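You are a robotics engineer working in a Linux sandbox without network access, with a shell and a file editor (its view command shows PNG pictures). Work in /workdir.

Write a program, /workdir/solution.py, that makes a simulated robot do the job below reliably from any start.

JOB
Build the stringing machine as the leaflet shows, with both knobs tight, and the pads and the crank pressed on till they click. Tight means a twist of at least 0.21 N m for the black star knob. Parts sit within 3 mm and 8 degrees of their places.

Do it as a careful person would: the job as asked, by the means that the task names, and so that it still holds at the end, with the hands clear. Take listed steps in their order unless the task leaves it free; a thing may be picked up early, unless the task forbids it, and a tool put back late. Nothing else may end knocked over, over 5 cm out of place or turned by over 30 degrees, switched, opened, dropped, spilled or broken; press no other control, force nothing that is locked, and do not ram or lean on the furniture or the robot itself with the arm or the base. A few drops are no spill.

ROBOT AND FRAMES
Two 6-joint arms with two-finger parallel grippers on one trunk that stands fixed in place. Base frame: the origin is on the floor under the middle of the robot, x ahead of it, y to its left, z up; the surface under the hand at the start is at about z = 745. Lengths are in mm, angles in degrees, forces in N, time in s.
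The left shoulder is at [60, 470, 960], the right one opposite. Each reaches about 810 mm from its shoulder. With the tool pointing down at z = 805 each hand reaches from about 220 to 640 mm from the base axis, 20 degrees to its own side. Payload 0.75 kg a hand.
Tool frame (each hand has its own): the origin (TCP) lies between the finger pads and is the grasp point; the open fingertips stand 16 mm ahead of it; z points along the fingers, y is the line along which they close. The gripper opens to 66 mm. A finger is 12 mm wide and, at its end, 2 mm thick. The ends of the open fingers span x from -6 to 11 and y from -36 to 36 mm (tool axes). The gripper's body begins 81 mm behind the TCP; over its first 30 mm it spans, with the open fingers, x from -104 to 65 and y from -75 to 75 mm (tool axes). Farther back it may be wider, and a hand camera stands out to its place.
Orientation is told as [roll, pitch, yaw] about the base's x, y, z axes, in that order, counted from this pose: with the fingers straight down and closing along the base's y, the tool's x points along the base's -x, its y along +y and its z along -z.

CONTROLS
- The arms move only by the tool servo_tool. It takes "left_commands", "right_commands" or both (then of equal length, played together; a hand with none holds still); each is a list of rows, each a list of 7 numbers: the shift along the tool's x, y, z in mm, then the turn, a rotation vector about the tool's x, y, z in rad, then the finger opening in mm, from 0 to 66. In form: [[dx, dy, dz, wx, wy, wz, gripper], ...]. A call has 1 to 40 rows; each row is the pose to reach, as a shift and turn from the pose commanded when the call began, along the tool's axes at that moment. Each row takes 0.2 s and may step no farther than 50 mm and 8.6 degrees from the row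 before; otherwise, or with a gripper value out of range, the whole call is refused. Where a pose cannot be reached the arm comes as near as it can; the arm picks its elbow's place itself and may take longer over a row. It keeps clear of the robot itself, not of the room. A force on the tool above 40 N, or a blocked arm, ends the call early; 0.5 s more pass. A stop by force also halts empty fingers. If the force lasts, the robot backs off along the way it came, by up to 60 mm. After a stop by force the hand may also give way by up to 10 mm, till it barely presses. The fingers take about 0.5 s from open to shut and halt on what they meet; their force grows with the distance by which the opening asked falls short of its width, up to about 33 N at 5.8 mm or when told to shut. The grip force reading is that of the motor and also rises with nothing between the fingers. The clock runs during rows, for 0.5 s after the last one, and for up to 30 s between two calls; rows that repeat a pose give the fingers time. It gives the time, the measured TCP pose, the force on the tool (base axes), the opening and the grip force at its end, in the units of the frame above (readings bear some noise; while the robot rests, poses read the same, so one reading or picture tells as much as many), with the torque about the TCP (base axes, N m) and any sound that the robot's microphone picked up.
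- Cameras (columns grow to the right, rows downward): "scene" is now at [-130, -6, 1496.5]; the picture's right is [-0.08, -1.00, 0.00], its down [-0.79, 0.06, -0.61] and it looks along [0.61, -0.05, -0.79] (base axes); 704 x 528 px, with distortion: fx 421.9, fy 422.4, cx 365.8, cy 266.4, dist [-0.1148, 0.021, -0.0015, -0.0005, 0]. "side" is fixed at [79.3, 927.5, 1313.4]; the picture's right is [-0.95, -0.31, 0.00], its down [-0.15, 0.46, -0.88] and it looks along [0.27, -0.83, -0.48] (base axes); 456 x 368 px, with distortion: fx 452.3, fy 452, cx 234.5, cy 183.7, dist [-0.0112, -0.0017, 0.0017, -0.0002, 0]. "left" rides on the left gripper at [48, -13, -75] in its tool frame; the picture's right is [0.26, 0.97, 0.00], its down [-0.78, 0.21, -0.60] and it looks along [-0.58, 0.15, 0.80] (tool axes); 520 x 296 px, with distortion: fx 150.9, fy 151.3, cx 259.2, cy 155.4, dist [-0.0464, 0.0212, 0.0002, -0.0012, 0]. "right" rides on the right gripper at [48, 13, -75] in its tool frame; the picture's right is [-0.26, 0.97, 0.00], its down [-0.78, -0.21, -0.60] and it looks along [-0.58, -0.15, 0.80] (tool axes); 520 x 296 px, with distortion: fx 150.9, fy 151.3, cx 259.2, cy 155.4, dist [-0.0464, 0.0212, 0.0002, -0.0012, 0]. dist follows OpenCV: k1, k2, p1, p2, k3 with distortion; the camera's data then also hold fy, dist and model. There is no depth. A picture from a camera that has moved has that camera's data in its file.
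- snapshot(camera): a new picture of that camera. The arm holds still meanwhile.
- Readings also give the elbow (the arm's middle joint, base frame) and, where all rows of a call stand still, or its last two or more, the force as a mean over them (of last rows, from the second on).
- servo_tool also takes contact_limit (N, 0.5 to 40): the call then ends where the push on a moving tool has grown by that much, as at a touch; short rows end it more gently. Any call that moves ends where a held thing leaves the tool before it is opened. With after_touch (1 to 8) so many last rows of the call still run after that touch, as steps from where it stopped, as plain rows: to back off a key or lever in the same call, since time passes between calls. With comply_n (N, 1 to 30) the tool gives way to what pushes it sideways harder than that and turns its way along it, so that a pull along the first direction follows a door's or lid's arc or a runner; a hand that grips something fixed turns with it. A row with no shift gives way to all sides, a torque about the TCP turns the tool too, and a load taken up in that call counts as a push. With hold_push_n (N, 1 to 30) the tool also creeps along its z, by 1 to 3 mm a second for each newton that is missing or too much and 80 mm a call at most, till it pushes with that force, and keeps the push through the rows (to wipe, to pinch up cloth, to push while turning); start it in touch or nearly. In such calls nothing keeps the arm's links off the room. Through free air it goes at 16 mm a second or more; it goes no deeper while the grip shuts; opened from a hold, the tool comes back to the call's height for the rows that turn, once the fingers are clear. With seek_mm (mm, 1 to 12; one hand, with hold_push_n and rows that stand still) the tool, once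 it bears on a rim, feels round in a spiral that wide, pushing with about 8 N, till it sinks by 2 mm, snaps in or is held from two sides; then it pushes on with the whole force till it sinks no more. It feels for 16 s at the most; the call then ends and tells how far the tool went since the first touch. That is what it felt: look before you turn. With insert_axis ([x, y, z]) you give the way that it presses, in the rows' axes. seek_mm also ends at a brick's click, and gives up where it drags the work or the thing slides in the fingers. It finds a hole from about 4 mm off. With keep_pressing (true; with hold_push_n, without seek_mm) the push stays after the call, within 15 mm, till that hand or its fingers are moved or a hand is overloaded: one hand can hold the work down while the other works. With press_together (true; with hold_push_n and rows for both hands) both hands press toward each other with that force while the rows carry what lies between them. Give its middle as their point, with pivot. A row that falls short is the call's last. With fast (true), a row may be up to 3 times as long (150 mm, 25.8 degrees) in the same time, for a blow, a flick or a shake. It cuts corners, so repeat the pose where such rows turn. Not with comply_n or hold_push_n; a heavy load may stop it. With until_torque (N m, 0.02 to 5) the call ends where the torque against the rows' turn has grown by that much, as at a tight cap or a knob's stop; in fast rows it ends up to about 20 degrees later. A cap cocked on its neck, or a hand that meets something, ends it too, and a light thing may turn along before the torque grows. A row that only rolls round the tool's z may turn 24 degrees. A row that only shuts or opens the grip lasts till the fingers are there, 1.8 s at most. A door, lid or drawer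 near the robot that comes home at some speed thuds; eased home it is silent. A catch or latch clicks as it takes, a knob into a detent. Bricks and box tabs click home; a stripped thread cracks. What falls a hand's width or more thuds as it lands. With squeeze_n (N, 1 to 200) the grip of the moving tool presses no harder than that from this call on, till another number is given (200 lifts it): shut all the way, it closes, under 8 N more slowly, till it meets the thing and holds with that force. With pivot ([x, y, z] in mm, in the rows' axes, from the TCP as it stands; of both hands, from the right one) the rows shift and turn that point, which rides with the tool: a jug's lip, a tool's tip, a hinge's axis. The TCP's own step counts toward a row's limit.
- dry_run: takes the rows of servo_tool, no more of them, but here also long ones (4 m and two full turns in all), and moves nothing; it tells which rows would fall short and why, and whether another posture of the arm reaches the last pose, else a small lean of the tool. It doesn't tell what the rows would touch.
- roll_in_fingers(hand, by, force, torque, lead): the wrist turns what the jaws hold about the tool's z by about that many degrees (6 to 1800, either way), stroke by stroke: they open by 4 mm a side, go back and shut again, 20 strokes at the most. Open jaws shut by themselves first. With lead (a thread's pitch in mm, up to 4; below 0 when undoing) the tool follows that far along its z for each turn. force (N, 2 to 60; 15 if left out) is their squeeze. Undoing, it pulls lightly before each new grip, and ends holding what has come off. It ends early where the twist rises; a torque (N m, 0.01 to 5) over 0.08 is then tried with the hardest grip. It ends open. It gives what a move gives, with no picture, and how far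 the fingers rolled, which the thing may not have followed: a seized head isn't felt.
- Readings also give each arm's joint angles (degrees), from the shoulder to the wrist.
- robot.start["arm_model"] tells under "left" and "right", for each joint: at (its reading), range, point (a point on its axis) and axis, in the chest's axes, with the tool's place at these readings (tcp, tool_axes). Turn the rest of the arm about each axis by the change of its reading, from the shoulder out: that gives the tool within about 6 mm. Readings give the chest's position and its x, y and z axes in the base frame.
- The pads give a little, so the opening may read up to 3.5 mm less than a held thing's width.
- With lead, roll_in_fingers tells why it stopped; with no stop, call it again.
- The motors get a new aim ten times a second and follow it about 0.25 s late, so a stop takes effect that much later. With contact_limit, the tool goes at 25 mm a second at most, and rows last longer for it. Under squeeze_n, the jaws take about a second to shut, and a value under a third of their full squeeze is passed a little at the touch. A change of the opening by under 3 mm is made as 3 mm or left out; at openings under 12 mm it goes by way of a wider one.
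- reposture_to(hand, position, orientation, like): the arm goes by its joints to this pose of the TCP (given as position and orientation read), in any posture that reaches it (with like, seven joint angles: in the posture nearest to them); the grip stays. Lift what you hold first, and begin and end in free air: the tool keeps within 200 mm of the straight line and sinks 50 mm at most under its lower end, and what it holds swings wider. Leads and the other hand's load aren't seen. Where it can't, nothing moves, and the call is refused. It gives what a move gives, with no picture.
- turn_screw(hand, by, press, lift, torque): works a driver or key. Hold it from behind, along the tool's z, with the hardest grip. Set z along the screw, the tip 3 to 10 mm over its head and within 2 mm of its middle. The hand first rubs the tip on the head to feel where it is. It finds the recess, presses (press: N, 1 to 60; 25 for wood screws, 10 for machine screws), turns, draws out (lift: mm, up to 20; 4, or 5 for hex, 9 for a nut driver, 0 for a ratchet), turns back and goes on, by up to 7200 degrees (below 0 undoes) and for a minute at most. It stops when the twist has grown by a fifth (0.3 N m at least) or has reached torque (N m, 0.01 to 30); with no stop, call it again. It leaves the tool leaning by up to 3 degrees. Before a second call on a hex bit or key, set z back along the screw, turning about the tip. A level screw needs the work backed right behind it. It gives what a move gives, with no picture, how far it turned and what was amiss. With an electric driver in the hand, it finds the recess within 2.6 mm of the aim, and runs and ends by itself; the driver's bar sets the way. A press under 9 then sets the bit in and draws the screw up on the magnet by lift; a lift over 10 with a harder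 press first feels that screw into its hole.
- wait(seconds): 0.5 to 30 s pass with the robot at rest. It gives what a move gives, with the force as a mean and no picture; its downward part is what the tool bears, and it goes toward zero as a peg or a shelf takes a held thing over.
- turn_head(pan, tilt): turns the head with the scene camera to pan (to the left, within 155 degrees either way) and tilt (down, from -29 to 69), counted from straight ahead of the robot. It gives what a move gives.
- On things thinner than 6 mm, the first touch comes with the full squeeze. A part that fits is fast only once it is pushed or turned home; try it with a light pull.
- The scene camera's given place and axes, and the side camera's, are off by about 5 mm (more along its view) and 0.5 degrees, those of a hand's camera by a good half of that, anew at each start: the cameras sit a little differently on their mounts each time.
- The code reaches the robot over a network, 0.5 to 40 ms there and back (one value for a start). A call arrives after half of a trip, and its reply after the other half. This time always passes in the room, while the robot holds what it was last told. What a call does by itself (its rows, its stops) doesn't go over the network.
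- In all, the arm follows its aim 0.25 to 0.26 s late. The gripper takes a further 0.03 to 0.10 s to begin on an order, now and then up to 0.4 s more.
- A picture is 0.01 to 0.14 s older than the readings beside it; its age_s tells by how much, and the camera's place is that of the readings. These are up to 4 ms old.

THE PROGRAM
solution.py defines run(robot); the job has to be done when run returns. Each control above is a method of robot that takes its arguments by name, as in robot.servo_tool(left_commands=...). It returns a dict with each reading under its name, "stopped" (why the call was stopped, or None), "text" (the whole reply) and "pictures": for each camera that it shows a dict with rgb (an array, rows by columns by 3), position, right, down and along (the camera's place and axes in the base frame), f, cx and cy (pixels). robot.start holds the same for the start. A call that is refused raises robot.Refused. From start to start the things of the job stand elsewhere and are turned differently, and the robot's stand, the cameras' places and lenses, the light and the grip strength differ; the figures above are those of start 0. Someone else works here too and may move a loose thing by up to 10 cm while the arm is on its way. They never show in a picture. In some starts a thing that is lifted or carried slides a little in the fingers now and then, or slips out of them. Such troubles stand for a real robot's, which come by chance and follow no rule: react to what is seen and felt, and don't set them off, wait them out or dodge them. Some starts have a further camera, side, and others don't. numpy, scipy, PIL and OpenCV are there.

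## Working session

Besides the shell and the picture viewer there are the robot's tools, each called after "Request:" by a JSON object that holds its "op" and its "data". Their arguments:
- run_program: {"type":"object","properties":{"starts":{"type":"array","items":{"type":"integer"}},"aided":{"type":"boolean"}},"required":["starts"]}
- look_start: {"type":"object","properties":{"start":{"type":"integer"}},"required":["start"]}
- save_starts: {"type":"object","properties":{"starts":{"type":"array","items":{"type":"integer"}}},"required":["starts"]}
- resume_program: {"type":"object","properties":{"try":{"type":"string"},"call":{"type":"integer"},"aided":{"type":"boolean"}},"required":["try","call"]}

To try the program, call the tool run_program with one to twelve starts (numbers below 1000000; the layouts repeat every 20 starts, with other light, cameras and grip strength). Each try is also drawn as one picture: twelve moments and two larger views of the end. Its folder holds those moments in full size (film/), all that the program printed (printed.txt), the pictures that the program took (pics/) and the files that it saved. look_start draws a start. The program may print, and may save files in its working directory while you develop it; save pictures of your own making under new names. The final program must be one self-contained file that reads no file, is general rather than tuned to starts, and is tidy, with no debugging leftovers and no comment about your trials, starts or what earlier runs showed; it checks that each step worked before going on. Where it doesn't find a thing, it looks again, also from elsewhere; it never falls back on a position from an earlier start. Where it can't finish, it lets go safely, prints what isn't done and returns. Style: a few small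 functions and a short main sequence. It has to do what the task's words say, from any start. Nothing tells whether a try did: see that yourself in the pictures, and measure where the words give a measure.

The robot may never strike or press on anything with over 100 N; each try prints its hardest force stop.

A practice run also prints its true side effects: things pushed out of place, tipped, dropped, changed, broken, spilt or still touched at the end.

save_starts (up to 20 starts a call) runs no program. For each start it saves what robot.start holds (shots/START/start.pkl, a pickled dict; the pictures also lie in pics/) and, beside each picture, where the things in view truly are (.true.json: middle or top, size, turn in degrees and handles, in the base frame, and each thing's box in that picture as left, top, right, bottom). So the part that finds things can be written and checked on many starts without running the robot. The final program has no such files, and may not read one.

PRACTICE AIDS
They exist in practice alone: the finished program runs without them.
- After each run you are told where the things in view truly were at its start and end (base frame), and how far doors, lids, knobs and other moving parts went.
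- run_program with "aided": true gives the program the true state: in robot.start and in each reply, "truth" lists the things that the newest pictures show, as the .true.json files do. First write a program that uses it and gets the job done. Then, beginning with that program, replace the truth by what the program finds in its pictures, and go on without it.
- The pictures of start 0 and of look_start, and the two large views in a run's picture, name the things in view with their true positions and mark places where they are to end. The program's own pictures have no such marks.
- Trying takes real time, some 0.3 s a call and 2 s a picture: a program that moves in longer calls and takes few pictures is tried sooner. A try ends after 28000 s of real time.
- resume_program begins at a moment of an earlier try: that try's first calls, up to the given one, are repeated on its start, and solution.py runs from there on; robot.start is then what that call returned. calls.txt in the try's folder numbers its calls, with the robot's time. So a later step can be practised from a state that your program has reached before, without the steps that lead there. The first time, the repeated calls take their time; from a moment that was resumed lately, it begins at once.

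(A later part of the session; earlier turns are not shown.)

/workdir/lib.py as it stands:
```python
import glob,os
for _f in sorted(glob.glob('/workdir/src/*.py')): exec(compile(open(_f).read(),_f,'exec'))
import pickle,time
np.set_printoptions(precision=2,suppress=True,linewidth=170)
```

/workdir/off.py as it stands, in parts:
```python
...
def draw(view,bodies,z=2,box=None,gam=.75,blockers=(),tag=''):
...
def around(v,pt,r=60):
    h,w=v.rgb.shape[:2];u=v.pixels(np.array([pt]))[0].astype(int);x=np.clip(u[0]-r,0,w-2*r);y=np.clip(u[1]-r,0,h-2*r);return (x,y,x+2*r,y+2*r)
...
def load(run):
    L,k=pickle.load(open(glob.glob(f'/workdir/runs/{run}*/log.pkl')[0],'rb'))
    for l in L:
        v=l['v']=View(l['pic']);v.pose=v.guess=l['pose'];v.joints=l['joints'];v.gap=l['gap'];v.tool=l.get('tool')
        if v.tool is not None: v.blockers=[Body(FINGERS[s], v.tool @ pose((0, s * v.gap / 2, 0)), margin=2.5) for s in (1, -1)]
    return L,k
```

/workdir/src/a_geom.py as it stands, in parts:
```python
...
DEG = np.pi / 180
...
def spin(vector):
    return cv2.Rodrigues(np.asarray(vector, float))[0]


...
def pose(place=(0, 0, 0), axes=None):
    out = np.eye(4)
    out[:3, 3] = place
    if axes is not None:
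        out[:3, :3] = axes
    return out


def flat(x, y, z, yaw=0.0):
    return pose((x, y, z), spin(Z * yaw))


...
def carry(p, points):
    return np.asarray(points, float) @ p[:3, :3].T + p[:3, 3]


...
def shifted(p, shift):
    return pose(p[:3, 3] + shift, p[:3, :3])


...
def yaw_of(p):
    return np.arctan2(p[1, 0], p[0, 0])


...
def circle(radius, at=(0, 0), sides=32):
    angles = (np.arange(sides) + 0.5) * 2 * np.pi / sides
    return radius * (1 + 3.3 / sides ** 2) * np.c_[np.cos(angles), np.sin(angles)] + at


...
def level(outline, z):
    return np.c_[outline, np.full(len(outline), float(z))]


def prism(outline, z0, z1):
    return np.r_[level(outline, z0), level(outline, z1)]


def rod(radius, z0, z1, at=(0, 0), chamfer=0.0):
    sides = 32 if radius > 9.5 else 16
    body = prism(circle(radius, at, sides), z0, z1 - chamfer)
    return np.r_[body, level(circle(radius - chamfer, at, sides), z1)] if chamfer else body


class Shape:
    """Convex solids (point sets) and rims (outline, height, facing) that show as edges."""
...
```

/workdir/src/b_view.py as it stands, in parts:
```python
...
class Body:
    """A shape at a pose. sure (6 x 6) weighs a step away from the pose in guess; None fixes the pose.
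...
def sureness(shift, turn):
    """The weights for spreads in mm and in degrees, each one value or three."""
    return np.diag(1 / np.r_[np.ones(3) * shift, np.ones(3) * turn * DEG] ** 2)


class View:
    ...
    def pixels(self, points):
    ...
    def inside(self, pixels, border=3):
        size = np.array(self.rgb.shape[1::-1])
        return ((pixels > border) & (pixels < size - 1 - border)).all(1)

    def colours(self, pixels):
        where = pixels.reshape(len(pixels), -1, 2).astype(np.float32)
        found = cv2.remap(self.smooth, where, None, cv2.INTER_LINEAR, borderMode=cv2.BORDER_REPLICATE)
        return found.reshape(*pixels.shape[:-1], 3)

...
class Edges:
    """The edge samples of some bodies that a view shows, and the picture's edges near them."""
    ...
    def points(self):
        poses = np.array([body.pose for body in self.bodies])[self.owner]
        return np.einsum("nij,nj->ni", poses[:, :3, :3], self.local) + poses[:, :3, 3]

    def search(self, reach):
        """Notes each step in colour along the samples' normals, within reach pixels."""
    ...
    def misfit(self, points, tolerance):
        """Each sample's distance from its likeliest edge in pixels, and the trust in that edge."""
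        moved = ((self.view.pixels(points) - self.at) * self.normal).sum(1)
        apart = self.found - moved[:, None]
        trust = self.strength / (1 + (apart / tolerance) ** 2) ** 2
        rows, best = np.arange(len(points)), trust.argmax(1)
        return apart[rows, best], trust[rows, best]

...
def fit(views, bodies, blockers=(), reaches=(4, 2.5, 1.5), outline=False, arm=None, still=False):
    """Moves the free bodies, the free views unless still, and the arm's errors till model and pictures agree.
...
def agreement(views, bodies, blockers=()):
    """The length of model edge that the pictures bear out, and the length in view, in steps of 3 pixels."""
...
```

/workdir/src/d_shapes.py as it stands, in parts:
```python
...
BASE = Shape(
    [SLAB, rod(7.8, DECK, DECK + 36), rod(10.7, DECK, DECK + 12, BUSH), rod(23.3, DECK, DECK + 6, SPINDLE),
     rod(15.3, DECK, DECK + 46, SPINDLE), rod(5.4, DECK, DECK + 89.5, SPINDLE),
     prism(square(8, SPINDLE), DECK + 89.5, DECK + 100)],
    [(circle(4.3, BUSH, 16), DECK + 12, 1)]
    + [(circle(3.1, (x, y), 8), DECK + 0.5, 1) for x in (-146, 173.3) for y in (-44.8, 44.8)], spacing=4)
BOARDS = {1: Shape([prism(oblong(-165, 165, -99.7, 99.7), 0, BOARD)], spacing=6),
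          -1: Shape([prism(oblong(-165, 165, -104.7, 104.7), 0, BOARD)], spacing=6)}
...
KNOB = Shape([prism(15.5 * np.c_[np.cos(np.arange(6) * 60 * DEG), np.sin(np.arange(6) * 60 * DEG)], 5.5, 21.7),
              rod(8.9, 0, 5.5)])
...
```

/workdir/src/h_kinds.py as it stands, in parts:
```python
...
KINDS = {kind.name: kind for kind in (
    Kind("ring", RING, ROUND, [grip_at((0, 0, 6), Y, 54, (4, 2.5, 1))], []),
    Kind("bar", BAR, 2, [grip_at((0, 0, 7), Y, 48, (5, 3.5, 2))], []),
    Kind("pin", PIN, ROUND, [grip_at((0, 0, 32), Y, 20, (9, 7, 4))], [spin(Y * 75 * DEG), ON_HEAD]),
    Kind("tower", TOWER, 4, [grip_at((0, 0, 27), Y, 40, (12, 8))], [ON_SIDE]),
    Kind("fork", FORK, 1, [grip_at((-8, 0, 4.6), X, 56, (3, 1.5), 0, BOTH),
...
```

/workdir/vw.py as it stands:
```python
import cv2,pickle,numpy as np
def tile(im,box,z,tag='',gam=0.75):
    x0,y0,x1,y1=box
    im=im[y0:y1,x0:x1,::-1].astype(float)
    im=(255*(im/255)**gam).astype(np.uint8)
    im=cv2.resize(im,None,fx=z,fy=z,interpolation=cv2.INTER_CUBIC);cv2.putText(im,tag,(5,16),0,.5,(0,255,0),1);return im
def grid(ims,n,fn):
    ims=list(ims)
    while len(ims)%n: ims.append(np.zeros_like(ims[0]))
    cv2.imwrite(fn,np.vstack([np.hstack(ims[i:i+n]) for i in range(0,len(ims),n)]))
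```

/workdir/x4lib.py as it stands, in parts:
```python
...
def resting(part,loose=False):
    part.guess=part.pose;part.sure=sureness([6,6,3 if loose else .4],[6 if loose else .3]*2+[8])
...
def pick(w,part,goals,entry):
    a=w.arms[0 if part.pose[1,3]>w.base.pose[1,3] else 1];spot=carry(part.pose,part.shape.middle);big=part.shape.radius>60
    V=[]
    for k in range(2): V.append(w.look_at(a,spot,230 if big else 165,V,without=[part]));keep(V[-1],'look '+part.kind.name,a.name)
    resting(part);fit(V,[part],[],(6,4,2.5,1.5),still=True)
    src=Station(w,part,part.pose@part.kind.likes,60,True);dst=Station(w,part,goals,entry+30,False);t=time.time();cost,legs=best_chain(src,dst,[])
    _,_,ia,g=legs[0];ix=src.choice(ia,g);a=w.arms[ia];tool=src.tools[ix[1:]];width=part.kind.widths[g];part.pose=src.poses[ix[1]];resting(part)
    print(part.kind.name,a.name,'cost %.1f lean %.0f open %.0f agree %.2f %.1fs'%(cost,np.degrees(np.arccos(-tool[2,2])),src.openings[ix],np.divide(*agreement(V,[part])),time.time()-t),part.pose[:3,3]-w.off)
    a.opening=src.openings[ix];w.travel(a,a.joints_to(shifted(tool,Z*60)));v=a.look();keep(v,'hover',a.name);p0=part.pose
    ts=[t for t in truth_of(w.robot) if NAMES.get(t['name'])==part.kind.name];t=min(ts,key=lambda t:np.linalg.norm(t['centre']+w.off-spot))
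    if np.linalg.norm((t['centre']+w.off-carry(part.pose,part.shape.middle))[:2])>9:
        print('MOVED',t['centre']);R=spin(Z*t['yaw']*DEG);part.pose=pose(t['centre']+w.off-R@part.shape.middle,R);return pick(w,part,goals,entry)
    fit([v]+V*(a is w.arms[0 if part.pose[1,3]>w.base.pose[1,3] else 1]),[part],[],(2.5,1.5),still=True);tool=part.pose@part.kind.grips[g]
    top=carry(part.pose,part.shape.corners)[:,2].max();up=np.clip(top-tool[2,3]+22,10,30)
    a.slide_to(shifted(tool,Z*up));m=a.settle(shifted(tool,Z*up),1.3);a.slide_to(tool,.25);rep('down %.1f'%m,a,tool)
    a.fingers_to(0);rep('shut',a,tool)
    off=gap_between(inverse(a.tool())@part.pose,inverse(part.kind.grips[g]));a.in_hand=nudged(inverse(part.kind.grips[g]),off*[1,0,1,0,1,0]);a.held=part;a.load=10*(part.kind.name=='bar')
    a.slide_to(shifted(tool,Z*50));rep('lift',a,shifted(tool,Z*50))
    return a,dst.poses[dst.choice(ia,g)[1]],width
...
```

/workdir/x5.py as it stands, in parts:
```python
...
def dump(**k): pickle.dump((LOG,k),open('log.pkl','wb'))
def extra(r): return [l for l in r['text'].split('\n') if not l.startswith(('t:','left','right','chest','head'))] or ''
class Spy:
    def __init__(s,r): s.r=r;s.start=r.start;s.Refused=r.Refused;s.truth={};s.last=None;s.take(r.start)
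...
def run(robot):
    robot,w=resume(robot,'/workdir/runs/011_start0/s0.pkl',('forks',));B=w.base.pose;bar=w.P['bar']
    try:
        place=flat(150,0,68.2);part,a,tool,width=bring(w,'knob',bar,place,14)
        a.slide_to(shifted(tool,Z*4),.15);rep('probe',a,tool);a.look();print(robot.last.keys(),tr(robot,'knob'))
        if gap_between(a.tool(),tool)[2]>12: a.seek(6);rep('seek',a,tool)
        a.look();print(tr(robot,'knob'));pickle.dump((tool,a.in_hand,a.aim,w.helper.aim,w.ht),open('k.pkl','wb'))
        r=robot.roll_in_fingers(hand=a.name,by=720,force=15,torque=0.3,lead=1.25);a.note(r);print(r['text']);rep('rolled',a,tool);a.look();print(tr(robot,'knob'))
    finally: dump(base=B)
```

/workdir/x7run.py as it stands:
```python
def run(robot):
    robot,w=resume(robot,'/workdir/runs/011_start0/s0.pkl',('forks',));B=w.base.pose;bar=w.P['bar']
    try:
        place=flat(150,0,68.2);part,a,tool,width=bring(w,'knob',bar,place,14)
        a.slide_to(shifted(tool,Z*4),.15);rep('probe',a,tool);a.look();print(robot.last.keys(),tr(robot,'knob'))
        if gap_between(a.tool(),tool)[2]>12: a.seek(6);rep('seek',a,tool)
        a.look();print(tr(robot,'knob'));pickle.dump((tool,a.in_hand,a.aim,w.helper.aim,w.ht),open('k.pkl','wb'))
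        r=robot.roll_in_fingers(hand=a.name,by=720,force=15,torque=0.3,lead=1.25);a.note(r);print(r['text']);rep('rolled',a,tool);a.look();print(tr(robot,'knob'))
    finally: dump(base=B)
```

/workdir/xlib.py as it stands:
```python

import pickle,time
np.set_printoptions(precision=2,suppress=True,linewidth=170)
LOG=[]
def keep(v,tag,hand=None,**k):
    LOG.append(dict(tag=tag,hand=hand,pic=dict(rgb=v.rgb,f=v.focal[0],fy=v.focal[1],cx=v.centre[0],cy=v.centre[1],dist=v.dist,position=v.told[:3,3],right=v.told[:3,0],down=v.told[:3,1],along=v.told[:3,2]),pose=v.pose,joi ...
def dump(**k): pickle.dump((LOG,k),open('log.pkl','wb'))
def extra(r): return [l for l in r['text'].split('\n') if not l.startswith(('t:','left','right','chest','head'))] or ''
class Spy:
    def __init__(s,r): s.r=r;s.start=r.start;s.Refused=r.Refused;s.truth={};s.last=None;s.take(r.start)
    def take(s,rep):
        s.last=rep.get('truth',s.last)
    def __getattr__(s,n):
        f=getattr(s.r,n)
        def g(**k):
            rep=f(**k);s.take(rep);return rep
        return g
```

```bash
cd /workdir && cat > t4.py <<'E'
from off import *
L,k=load('015')
l=L[-1];v=l['v'];bs=[Body(KINDS[n].shape,p) for n,p in l['built']]+[Body(KNOB,l['held']),Body(BASE,k['base'])]
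import PIL.Image as I
fs=sorted(glob.glob('runs/015*/pics/*right.png'))
im=np.array(I.open(fs[-1]).convert('RGB'))
grid([draw(v,bs,4,(170,20,370,230)),tile(v.rgb,(170,20,370,230),4,gam=.55),tile(im,(170,20,370,230),4,gam=.55)],3,'v/a.png')
E
python3 t4.py
```

```text
(no output)
```

View /workdir/v/a.png

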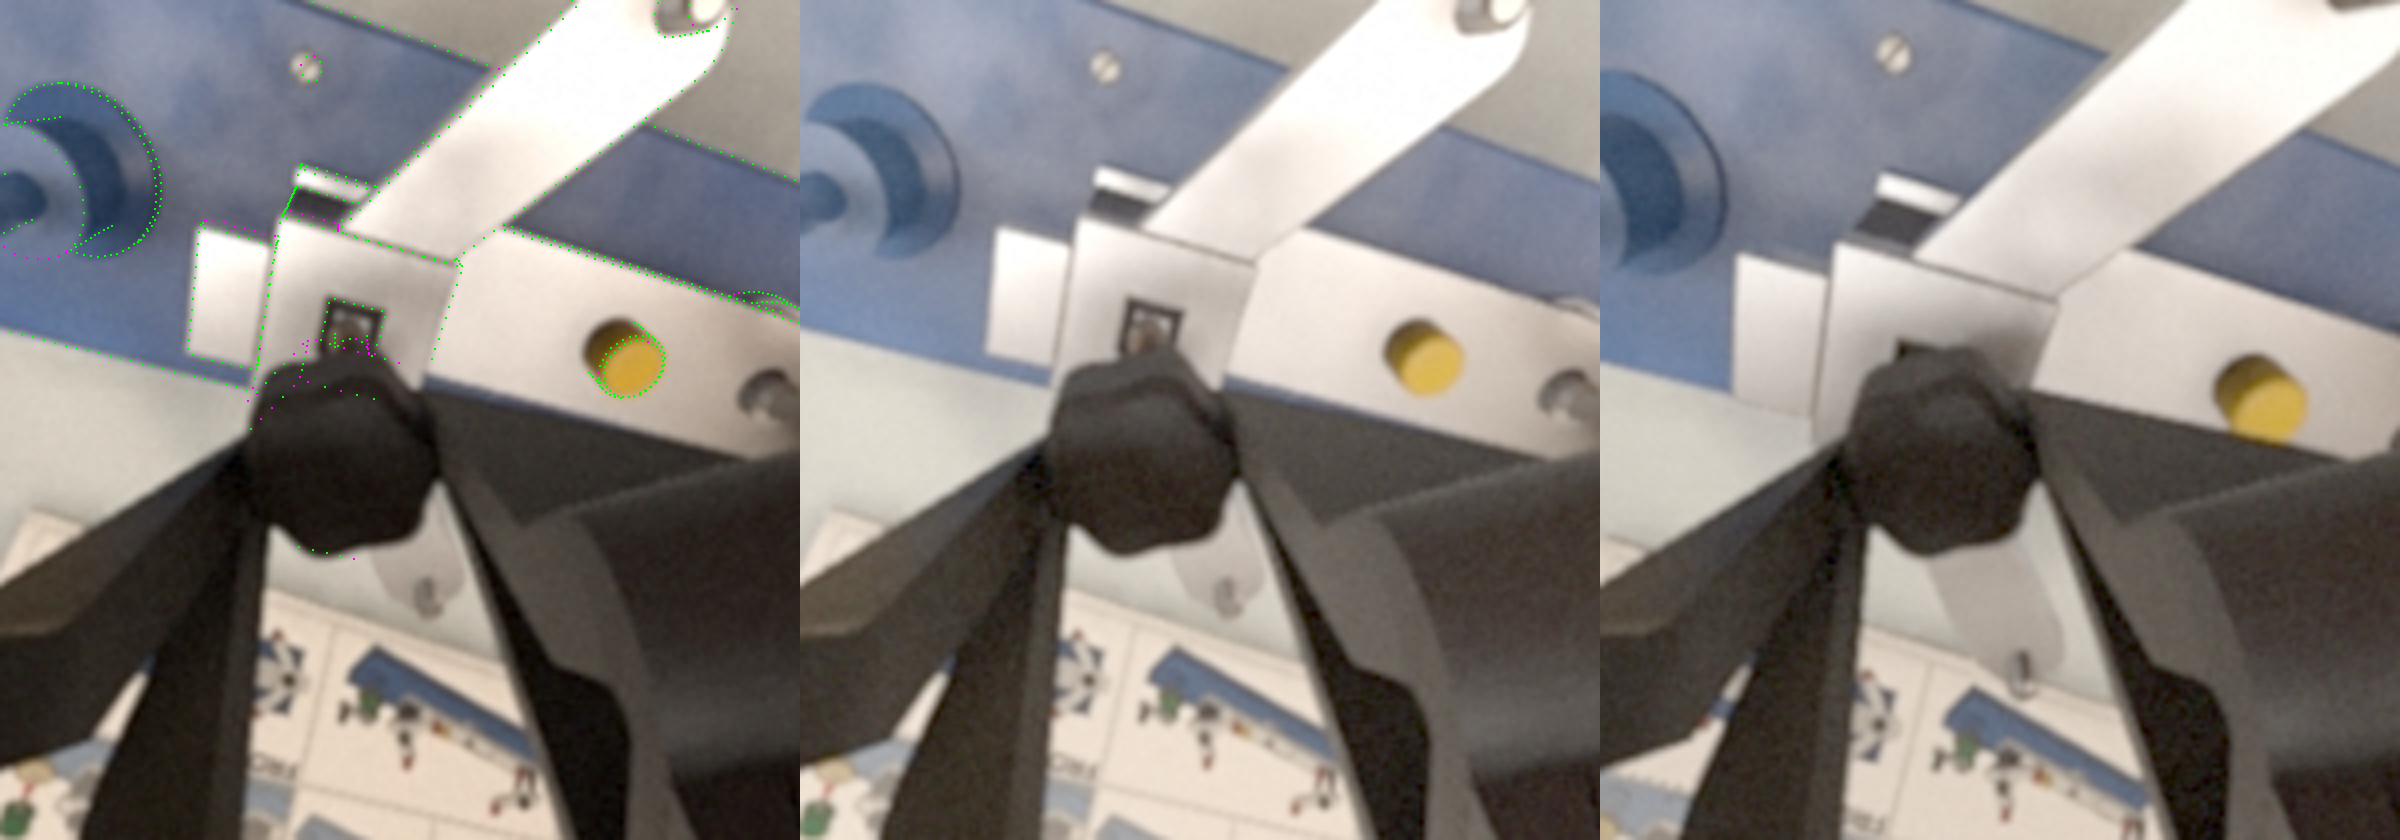

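```bash
cd /workdir && cat > t4.py <<'E'
from off import *
ims=[]
for run in ('015','008'):
    L,k=load(run)
    for l in L:
        if 'knob' in l['tag'] or l['tag']=='hover':
            v=l['v'];
            if run=='015':
                if l['tag'].startswith('held') : continue
                p=np.array([484,-383,765.])
            else: p=l['target']['centre']+k['off']
            if v.inside(v.pixels(p[None]),10)[0]: ims.append(tile(v.rgb,around(v,p,25),8,l['tag'],gam=.5))
grid(ims,5,'v/a.png')
E
python3 t4.py
```

```text
(no output)
```

View /workdir/v/a.png

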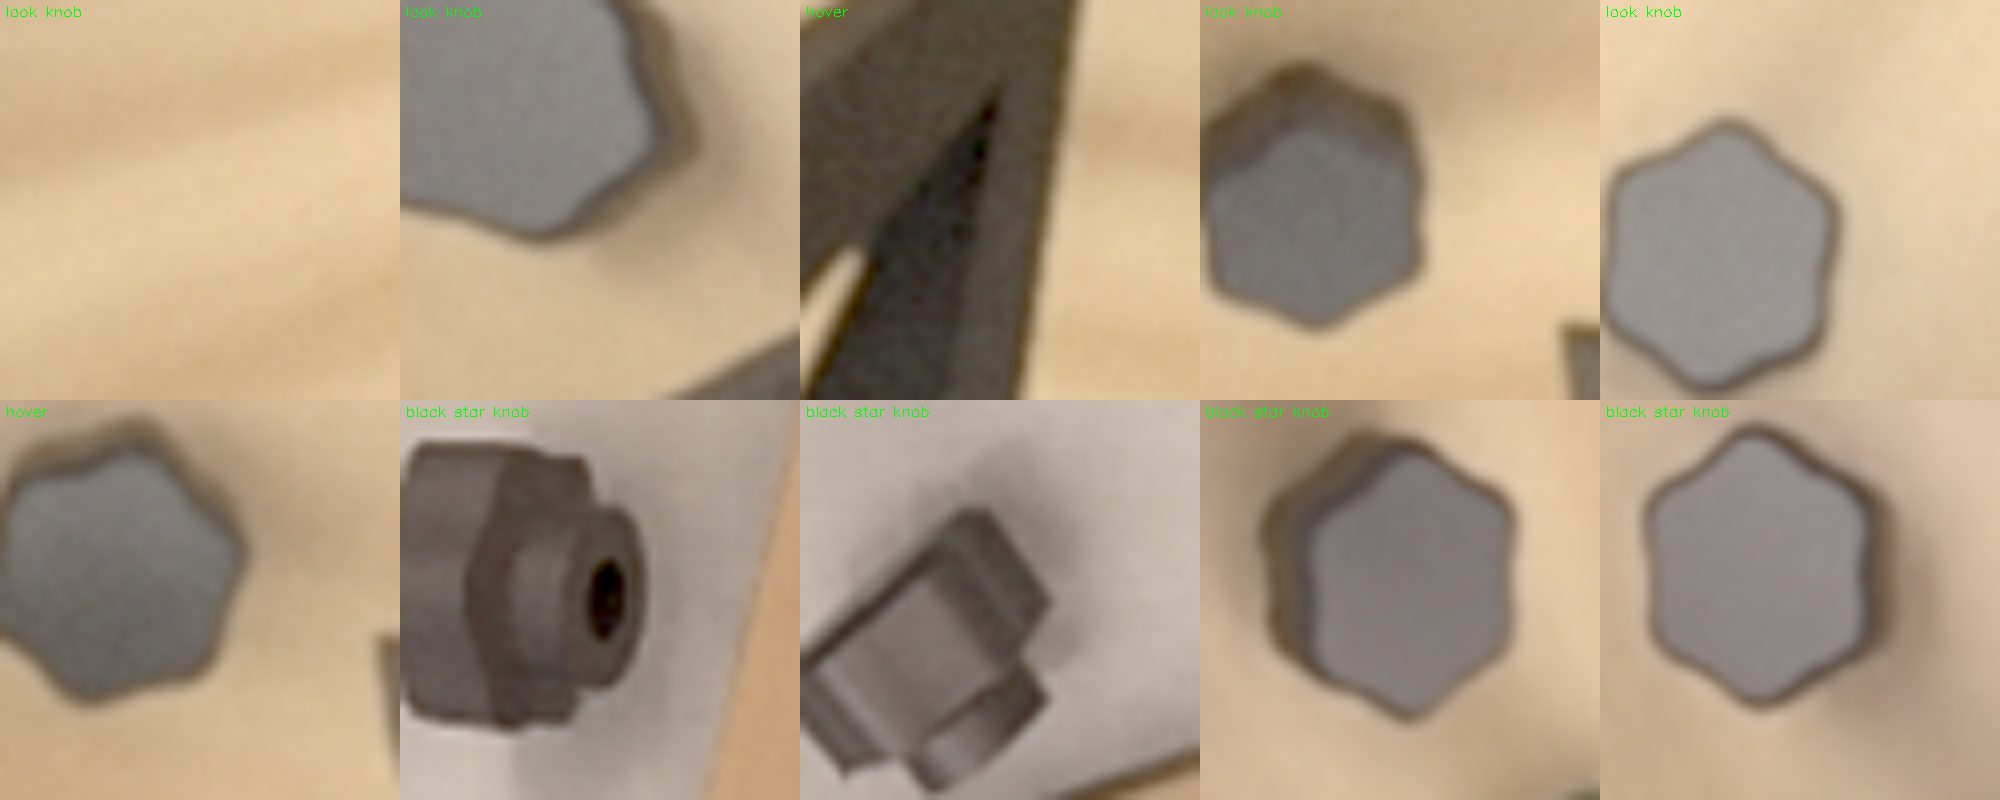

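```bash
cd /workdir && python3 - <<'E'
s=open('x4lib.py').read()
s=s.replace("    resting(part);fit(V,[part],[],(6,4,2.5,1.5),still=True)\n","""    p0=part.pose;T=[]
    for dx,dy in itertools.product((-8,0,8),repeat=2):
        part.pose=shifted(p0,[dx,dy,0]);resting(part);fit(V,[part],[],(6,4,2.5,1.5),still=True);T.append((agreement(V,[part])[0],part.pose))
    part.pose=max(T,key=lambda t:t[0])[1]
""").replace("[:2])>9:","[:2])>17:")
open('x4lib.py','w').write(s)
s=open('xlib.py').read()
s=s.replace("'chest','head'","'chest','head','stops so far'").replace("def extra(r): return [l for l in r['text'].split('\\n') if not l.startswith(('t:','left','right',","def extra(r): return [l for l in r['text'].split('\\n') if not l.startswith(('t:','left','right',")
open('xlib.py','w').write(s)
E
sed -i "s/print(robot.last.keys(),/print(/" x7run.py
cat xlib.py x4lib.py x5lib.py x6lib.py x7run.py > x5.py; ./mk.sh x5.py
```

```text
(no output)
```

Request:
{"op": "resume_program", "data": {"try": "runs/013_start0", "call": 339, "aided": true}}

```text
start 0: the program ran to its end; ended at 885 s after 41 calls; force stops 0; side effects: sm table is still touched; sm fork1 is still touched; picture: runs/016_start0/film.png
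truly, at the start (base frame, mm): white bearing ring middle [398.0, 371.0, 760.0], turned -71.0 degrees; turntable bar middle [269.0, -31.0, 786.0], turned 95.0 degrees; yellow lock pin middle [268.0, 383.0, 775.0], turned 95.0 degrees; black tower middle [405.0, 284.0, 776.0], turned 18.0 degrees; support fork middle [558.0, 400.0, 765.0], turned 74.0 degrees; black tower middle [396.0, -413.0, 776.0], turned 90.0 degrees; support fork middle [564.0, -386.0, 765.0], turned -140.0 degrees; toothed wheel middle [276.0, -266.0, 759.0], turned 161.0 degrees; green string drum middle [386.0, -274.0, 771.0], turned 90.0 degrees; black star knob middle [230.0, 297.0, 759.0], turned 100.0 degrees; red side pad middle [303.0, 334.0, 764.0], turned 141.0 degrees; red side pad middle [357.0, 455.0, 764.0], turned 106.0 degrees; black star knob middle [391.0, -345.0, 765.0], turned 90.0 degrees; red side pad middle [383.0, -464.0, 755.0], turned -12.0 degrees; red side pad middle [264.0, -373.0, 764.0], turned -9.0 degrees; winding crank middle [324.0, -379.0, 774.0], turned -90.0 degrees
truly, at the end (base frame, mm): white bearing ring middle [436.0, 74.0, 785.0], turned -108.0 degrees; turntable bar middle [436.0, 74.0, 832.0], turned 90.0 degrees; yellow lock pin middle [436.0, 15.0, 804.0], turned -134.0 degrees; black tower middle [435.0, 224.0, 827.0], turned 90.0 degrees; support fork middle [435.0, 215.0, 861.0], turned -90.0 degrees; black tower middle [436.0, -75.0, 828.0], turned 179.0 degrees; support fork middle [436.0, -67.0, 861.0], turned 90.0 degrees; toothed wheel middle [276.0, -266.0, 759.0], turned 161.0 degrees; green string drum middle [386.0, -274.0, 771.0], turned 90.0 degrees; black star knob middle [230.0, 297.0, 759.0], turned 100.0 degrees; red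 side pad middle [303.0, 334.0, 764.0], turned 141.0 degrees; red side pad middle [357.0, 455.0, 764.0], turned 106.0 degrees; black star knob middle [436.0, -76.0, 878.0], turned -8.0 degrees; red side pad middle [383.0, -464.0, 755.0], turned -12.0 degrees; red side pad middle [264.0, -373.0, 764.0], turned -9.0 degrees; winding crank middle [324.0, -379.0, 774.0], turned -90.0 degrees
knob right cost 1.0 lean 0 open 45 agree 0.09 0.0s [ 397.65 -330.68  754.18]
MOVED [479.0, -382.0, 765.0]
knob right cost 0.6 lean 10 open 45 agree 0.55 0.0s [ 485.25 -383.59  754.18]
  down 0.5 t783 [ 0.09  0.08  1.3   0.   -0.11  0.13] F [3.1, -0.5, 2.9] M [-0.01, 0.13, 0.04] gap 44.8 
  shut t785 [-0.31  0.18  0.59 -0.01 -0.01  0.13] F [-1.5, -1.6, 3.1] M [-0.01, -0.1, 0.04] gap 30.7 
  lift t787 [-1.36  1.1  -1.12  0.04  0.4   0.22] F [-0.7, -0.3, -5.2] M [-0.04, -0.11, -0.08] gap 30.7 
  poke cost 0.8 lean 15
  touch t806 [ 1.23  0.35  1.78  0.03 -0.22 -0.12] F [5.6, -2.8, 8.7] M [0.2, 0.2, 0.04] gap 0.0 
  hold t808 [ 1.5   0.65  1.44 -0.32 -0.14 -0.06] F [5.6, -1.8, 30.4] M [-0.03, 0.36, -0.03] gap 0.0 
  in hand moved [-1.36  0.25  1.44 -0.06 -2.75  0.04] agree 0.46 view [ 0.09 -0.11  0.44  0.01 -0.04 -0.02] bar [ 0.44 -0.17  0.26  0.69 -1.37  0.6 ]
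  settled 0.6 t822 [-0.23  0.05 19.13 -0.21  0.09 -0.04] F [-0.2, -0.8, 2.1] M [-0.17, 0.05, 0.13] gap 30.7 
  probe t824 [ 1.02 -0.04  7.57 -0.02 -0.26 -0.08] F [2.9, 2.0, 7.2] M [-0.11, 0.18, 0.1] gap 30.7 
[(' knob', [230.0, 297.0, 759.0], 100.0, 90), (' knob', [437.0, -74.0, 883.0], 115.0, 3)]
[(' knob', [230.0, 297.0, 759.0], 100.0, 90), (' knob', [437.0, -74.0, 883.0], 115.0, 3)]
t: 885.0
left_position: [441.9, 101.8, 817.8]
left_orientation: [-0.1, 12.1, 40.6]
left_contact_force: [0.7, 2.2, 30.0]
left_mean force: [0.22, 1.31, 29.82]
left_ft_torque: [-0.09, 0.29, 0.04]
left_finger_gap: 0.0
left_grasp_force: 26.1
left_joint angles: [39.5, 46.1, 0.0, 65.7, 12.8, 70.6, 75.5]
left_elbow: [259.1, 306.1, 1125.1]
right_position: [450.5, -87.5, 876.4]
right_orientation: [4.0, 2.8, -128.5]
right_contact_force: [-3.3, -5.1, 3.1]
right_mean force: [-2.26, -4.02, 3.53]
right_ft_torque: [0.15, 0.0, 0.02]
right_finger_gap: 65.9
right_grasp_force: 0.1
right_joint angles: [45.7, 41.5, 0.0, 61.9, -3.8, 73.3, 175.3]
right_elbow: [230.0, -295.9, 1145.1]
chest position: [-0.1, 0.0, 960.2]
chest axes: [[1.0, 0.0, 0.0004], [0.0, 1.0, 0.0001], [-0.0004, -0.0001, 1.0]]
head pan, tilt: [20.0, 51.9]
stops so far: 2, the hardest at 41 N
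fingers rolled: 133.0
strokes: 5
  rolled t885 [   9.62  -11.24   -8.5    17.27    6.12 -156.11] F [-3.3, -5.1, 3.1] M [0.15, 0.0, 0.02] gap 65.9 ['fingers rolled: 133.0', 'strokes: 5']
[(' knob', [230.0, 297.0, 759.0], 100.0, 90), (' knob', [436.0, -76.0, 878.0], -8.0, 0)]
```

```bash
cd /workdir; cat runs/016*/printed.txt | cut -c1-260 | head -14; tail -8 runs/016*/calls.txt
```

```text
knob right cost 1.0 lean 0 open 45 agree 0.09 0.0s [ 397.65 -330.68  754.18]
MOVED [479.0, -382.0, 765.0]
knob right cost 0.6 lean 10 open 45 agree 0.55 0.0s [ 485.25 -383.59  754.18]
  down 0.5 t783 [ 0.09  0.08  1.3   0.   -0.11  0.13] F [3.1, -0.5, 2.9] M [-0.01, 0.13, 0.04] gap 44.8 
  shut t785 [-0.31  0.18  0.59 -0.01 -0.01  0.13] F [-1.5, -1.6, 3.1] M [-0.01, -0.1, 0.04] gap 30.7 
  lift t787 [-1.36  1.1  -1.12  0.04  0.4   0.22] F [-0.7, -0.3, -5.2] M [-0.04, -0.11, -0.08] gap 30.7 
  poke cost 0.8 lean 15
  touch t806 [ 1.23  0.35  1.78  0.03 -0.22 -0.12] F [5.6, -2.8, 8.7] M [0.2, 0.2, 0.04] gap 0.0 
  hold t808 [ 1.5   0.65  1.44 -0.32 -0.14 -0.06] F [5.6, -1.8, 30.4] M [-0.03, 0.36, -0.03] gap 0.0 
  in hand moved [-1.36  0.25  1.44 -0.06 -2.75  0.04] agree 0.46 view [ 0.09 -0.11  0.44  0.01 -0.04 -0.02] bar [ 0.44 -0.17  0.26  0.69 -1.37  0.6 ]
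  settled 0.6 t822 [-0.23  0.05 19.13 -0.21  0.09 -0.04] F [-0.2, -0.8, 2.1] M [-0.17, 0.05, 0.13] gap 30.7 
  probe t824 [ 1.02 -0.04  7.57 -0.02 -0.26 -0.08] F [2.9, 2.0, 7.2] M [-0.11, 0.18, 0.1] gap 30.7 
[(' knob', [230.0, 297.0, 759.0], 100.0, 90), (' knob', [437.0, -74.0, 883.0], 115.0, 3)]
[(' knob', [230.0, 297.0, 759.0], 100.0, 90), (' knob', [437.0, -74.0, 883.0], 115.0, 3)]
373 818.9 s servo_tool
374 820.4 s servo_tool
375 821.9 s servo_tool
376 824.0 s servo_tool
377 824.0 s snapshot
378 824.1 s snapshot
379 885.0 s roll_in_fingers
380 885.0 s snapshot
```

```bash
cd /workdir && cat > t5.py <<'E'
from off import *
import sys
def test(run,gam):
    L,k=load(run);R=[]
    bs=[Body(BASE,k['base'])]
    for l in L:
        if l['tag']=='scene': continue
        v=l['v'];v.smooth=cv2.GaussianBlur(((v.rgb/255.)**gam*150/(150/255)**gam).astype(np.float32),(0,0),.7)
        bb=bs+[Body(KINDS[n].shape,p,sureness([1,1,.05],[.05,.05,3])) for n,p in l.get('built',[])]+[Body(BOARDS[s],p) for s,p in zip((1,-1),k.get('boards',[]))]
        if 'target' in l:
            t=l['target'];kd=KINDS[NAMES[t['name']]]
            if t['tilt']>3: continue
            Rr=spin(Z*t['yaw']*DEG);T=[]
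            for dx,dy in itertools.product((-8,0,8),repeat=2):
                p=Body(kd.shape,pose(t['centre']+k['off']+[dx,dy,0]-Rr@kd.shape.middle,Rr),sureness([6,6,.01],[.01,.01,8]));p.pose[2,3]=round(t['foot_top_z'][0]);fit([v],[p],[],(6,4,2.5,1.5),still=True);T.append((agreement([v],[p])[0],p))
            p=max(T,key=lambda t:t[0])[1];E=Edges(v,[p],outline=True);E.search(1.5);ap,tr=E.misfit(E.points(),1.2)
            c=v.pixels(carry(p.pose,[p.shape.middle]))[0];out=np.sign(((E.at-c)*E.normal).sum(1))
            a=v.colours(E.at+E.normal*2.5*out[:,None]).mean(1);b=v.colours(E.at-E.normal*2.5*out[:,None]).mean(1)
            R.append((kd.name,np.average(ap*out,weights=tr),np.average((a-b)/(a+b),weights=tr),np.divide(*agreement([v],[p]))))
    D={}
    for n,*r in R: D.setdefault(n,[]).append(r)
    print(gam,' | '.join('%s %.2f (c%.2f a%.2f)'%(n,*np.mean(r,0)) for n,r in D.items()))
NAMES={'white bearing ring':'ring','turntable bar':'bar','yellow lock pin':'pin','black tower':'tower','support fork':'fork','toothed wheel':'wheel','green string drum':'drum','black star knob':'knob','red side pad':'pad','winding crank':'crank'}
for g in (1,1.5,2.2): test('008',g)
E
python3 t5.py
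```

```text
1 ring 0.12 (c-0.29 a0.25) | pin 0.10 (c0.03 a0.37) | tower -0.12 (c0.38 a0.58) | fork 0.02 (c-0.11 a0.52) | pad -0.15 (c0.23 a0.57) | bar -0.22 (c-0.17 a0.79) | wheel -0.09 (c0.03 a0.65) | drum -0.09 (c0.29 a0.71) | knob -0.06 (c0.36 a0.50) | crank 0.02 (c-0.04 a0.65)
1.5 ring 0.13 (c-0.39 a0.25) | pin -0.14 (c0.02 a0.40) | tower -0.09 (c0.52 a0.57) | fork 0.01 (c-0.15 a0.53) | pad -0.15 (c0.25 a0.61) | bar -0.22 (c-0.24 a0.79) | wheel -0.08 (c0.02 a0.67) | drum -0.02 (c0.41 a0.71) | knob -0.01 (c0.49 a0.48) | crank 0.02 (c-0.06 a0.64)
2.2 ring -0.08 (c-0.15 a0.26) | pin -0.11 (c-0.01 a0.41) | tower -0.03 (c0.67 a0.54) | fork 0.01 (c-0.20 a0.53) | pad -0.11 (c0.27 a0.62) | bar -0.22 (c-0.33 a0.79) | wheel -0.12 (c-0.02 a0.66) | drum 0.10 (c0.55 a0.67) | knob -0.00 (c0.66 a0.45) | crank 0.03 (c-0.09 a0.62)
```

```bash
cd /workdir && cat > t4.py <<'E'
from off import *
ims=[]
for run in ('015','016'):
    L,k=load(run);V=[l['v'] for l in L[3:6]]
    for yaw in range(0,60,10):
        T=[]
        for dx,dy in itertools.product((-8,0,8),repeat=2):
            p=Body(KNOB,flat(490+dx,-383+dy,754,yaw*DEG),sureness([6,6,.2],[.1,.1,1]));fit(V,[p],[],(6,4,2.5,1.5),still=True);T.append((np.divide(*agreement(V,[p])),p))
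        s,p=max(T,key=lambda t:t[0]);print(run,yaw,'%.2f'%s,p.pose[:3,3],yaw_of(p.pose)/DEG)
    l=L[6];v=l['v'];print(yaw_of(l['held'])/DEG)
    ims+=[draw(v,[Body(KNOB,l['held'])],8,(220,80,300,170),gam=.5)]
grid(ims,2,'v/a.png')
E
python3 t4.py
```

```text
015 0 0.61 [ 480.7  -395.26  754.01] -0.07328072197121517
015 10 0.57 [ 480.65 -395.28  754.01] 9.681639719997932
015 20 0.46 [ 480.4  -394.73  754.  ] 19.613287798789827
015 30 0.40 [ 480.14 -394.34  754.  ] 29.987165833777812
015 40 0.43 [ 480.2  -394.83  754.  ] 40.27000136635476
015 50 0.56 [ 480.58 -395.53  754.  ] 50.65528350078103
30.137267571270108
016 0 0.63 [ 480.   -395.01  754.04] 0.011221261667331362
016 10 0.53 [ 479.99 -395.18  753.99] 9.369764432428441
016 20 0.41 [ 480.1  -395.08  753.99] 19.396015149511896
016 30 0.36 [ 480.44 -395.07  754.01] 30.08722019694549
016 40 0.45 [ 480.58 -395.41  754.01] 40.4253848320022
016 50 0.55 [ 480.32 -395.23  754.01] 50.400124050342164
30.239938871261657
```

View /workdir/v/a.png

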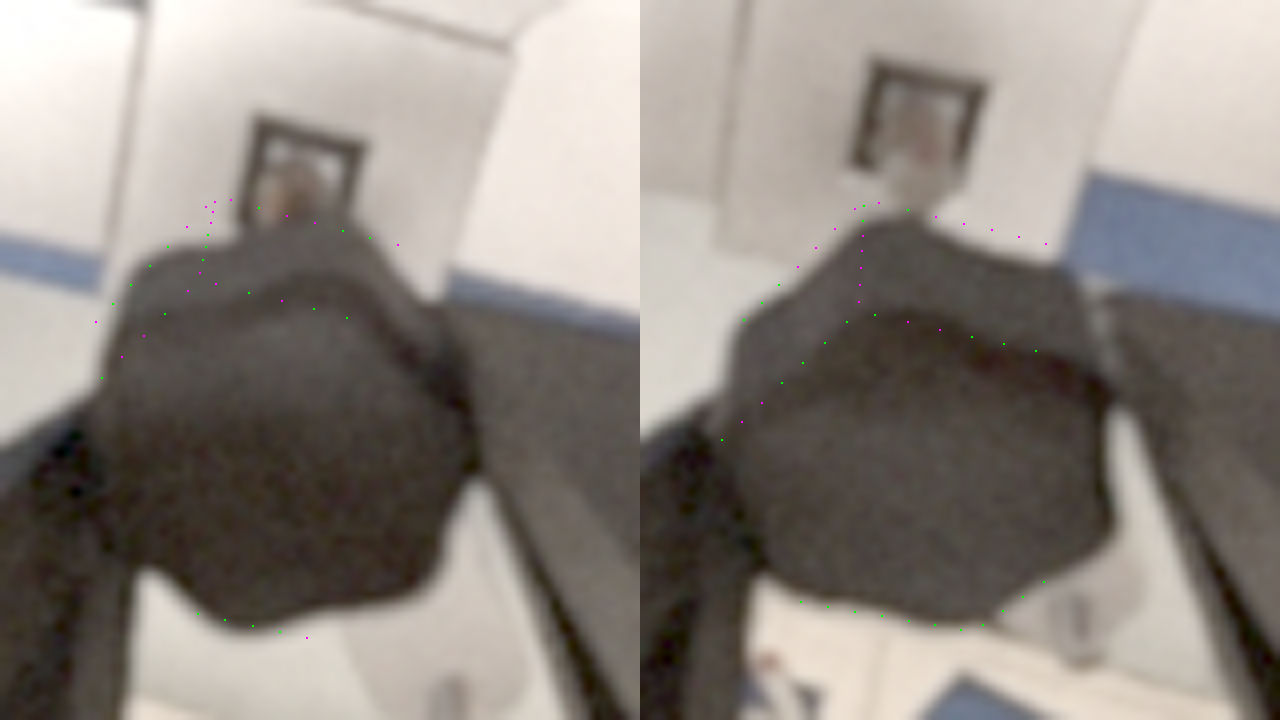

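```bash
cd /workdir
cat > t4.py <<'E'
from off import *
def star(a,b,z0,ch,rs=8.9,top=21.9):
    S=[]
    for o in (30,90):
        an=np.array([o+120*i+d for i in range(3) for d in (-30,-4,4,30)])*DEG;r=np.tile([b,a,a,b],3)
        P=np.c_[np.cos(an),np.sin(an)]
        S.append(np.r_[prism(P*r[:,None],z0,top-ch),level(P*(r[:,None]-ch),top)] if ch else prism(P*r[:,None],z0,top))
    return Shape(S+[rod(rs,0,z0)],[(circle(3.7,sides=16),0,-1)])
def hexa(a,b,z0,ch,rs=8.9,top=21.9):
    an=np.arange(30,390,60)*DEG;P=np.c_[np.cos(an),np.sin(an)]
    return Shape([np.r_[prism(P*a,z0,top-ch),level(P*(a-ch),top)] if ch else prism(P*a,z0,top),rod(rs,0,z0)],[(circle(3.7,sides=16),0,-1)])
sets=[]
for run in ('015','016'):
    L,k=load(run);sets.append(([l['v'] for l in L[3:6]],flat(480.3,-395.1,754,90*DEG),sureness([6,6,.2],[.1,.1,5])))
L,k=load('008');K=[l for l in L if 'knob' in l['tag']]
for V,t in (([l['v'] for l in K[:2]],K[0]['target']),([l['v'] for l in K[2:]],K[2]['target'])):
    T=[];sh=hexa(15.5,0,5.5,0)
    for dx,dy in itertools.product((-8,0,8),repeat=2):
      for yw in ((0,90,180,270) if t['tilt']>45 else (0,)):
        R=spin(Z*(t['yaw']+yw)*DEG)@(spin(X*90*DEG) if t['tilt']>45 else np.eye(3));su=sureness([6,6,.3],[.1,.1,8])
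        p=Body(sh,pose(t['centre']+k['off']+[dx,dy,0]-R@[0,0,11],R),su);fit(V,[p],[],(6,4,2.5,1.5),still=True);T.append((agreement(V,[p])[0],p))
    sets.append((V,max(T,key=lambda t:t[0])[1].pose,su))
def sc(sh):
    out=[]
    for V,p,su in sets:
        b=Body(sh,p,su);fit(V,[b],[],(2.5,1.5),still=True);out.append(np.divide(*agreement(V,[b])))
    return np.array(out)
from scipy.optimize import minimize
for f,x0 in ((hexa,[15.5,0,5.5,1,8.9]),(star,[15.5,13,5.5,1,8.9])):
    r=minimize(lambda x:-sc(f(x[0],x[1],x[2],abs(x[3]),x[4])).mean(),x0,method='Nelder-Mead',options=dict(maxfev=120,initial_simplex=np.r_[[x0],x0+np.eye(5)*.7]));print(f.__name__,r.x,sc(f(*abs(r.x))))
    sh=f(*abs(r.x));ims=[]
    for V,p,su in sets[1:]:
        b=Body(sh,p,su);fit(V,[b],[],(2.5,1.5),still=True);ims+=[draw(v,[b],6,around(v,carry(b.pose,sh.middle),25),gam=.5) for v in V[:2]]
    grid(ims,6,f'v/{f.__name__}.png')
cv2.imwrite('v/a.png',np.vstack([cv2.imread('v/hexa.png'),cv2.imread('v/star.png')]))
E
python3 t4.py
```

```text
hexa [15.76  0.8   5.61  0.02  8.85] [0.6  0.62 0.38 0.66]
star [15.53 13.88  6.31  0.26  8.06] [0.54 0.54 0.37 0.58]
```

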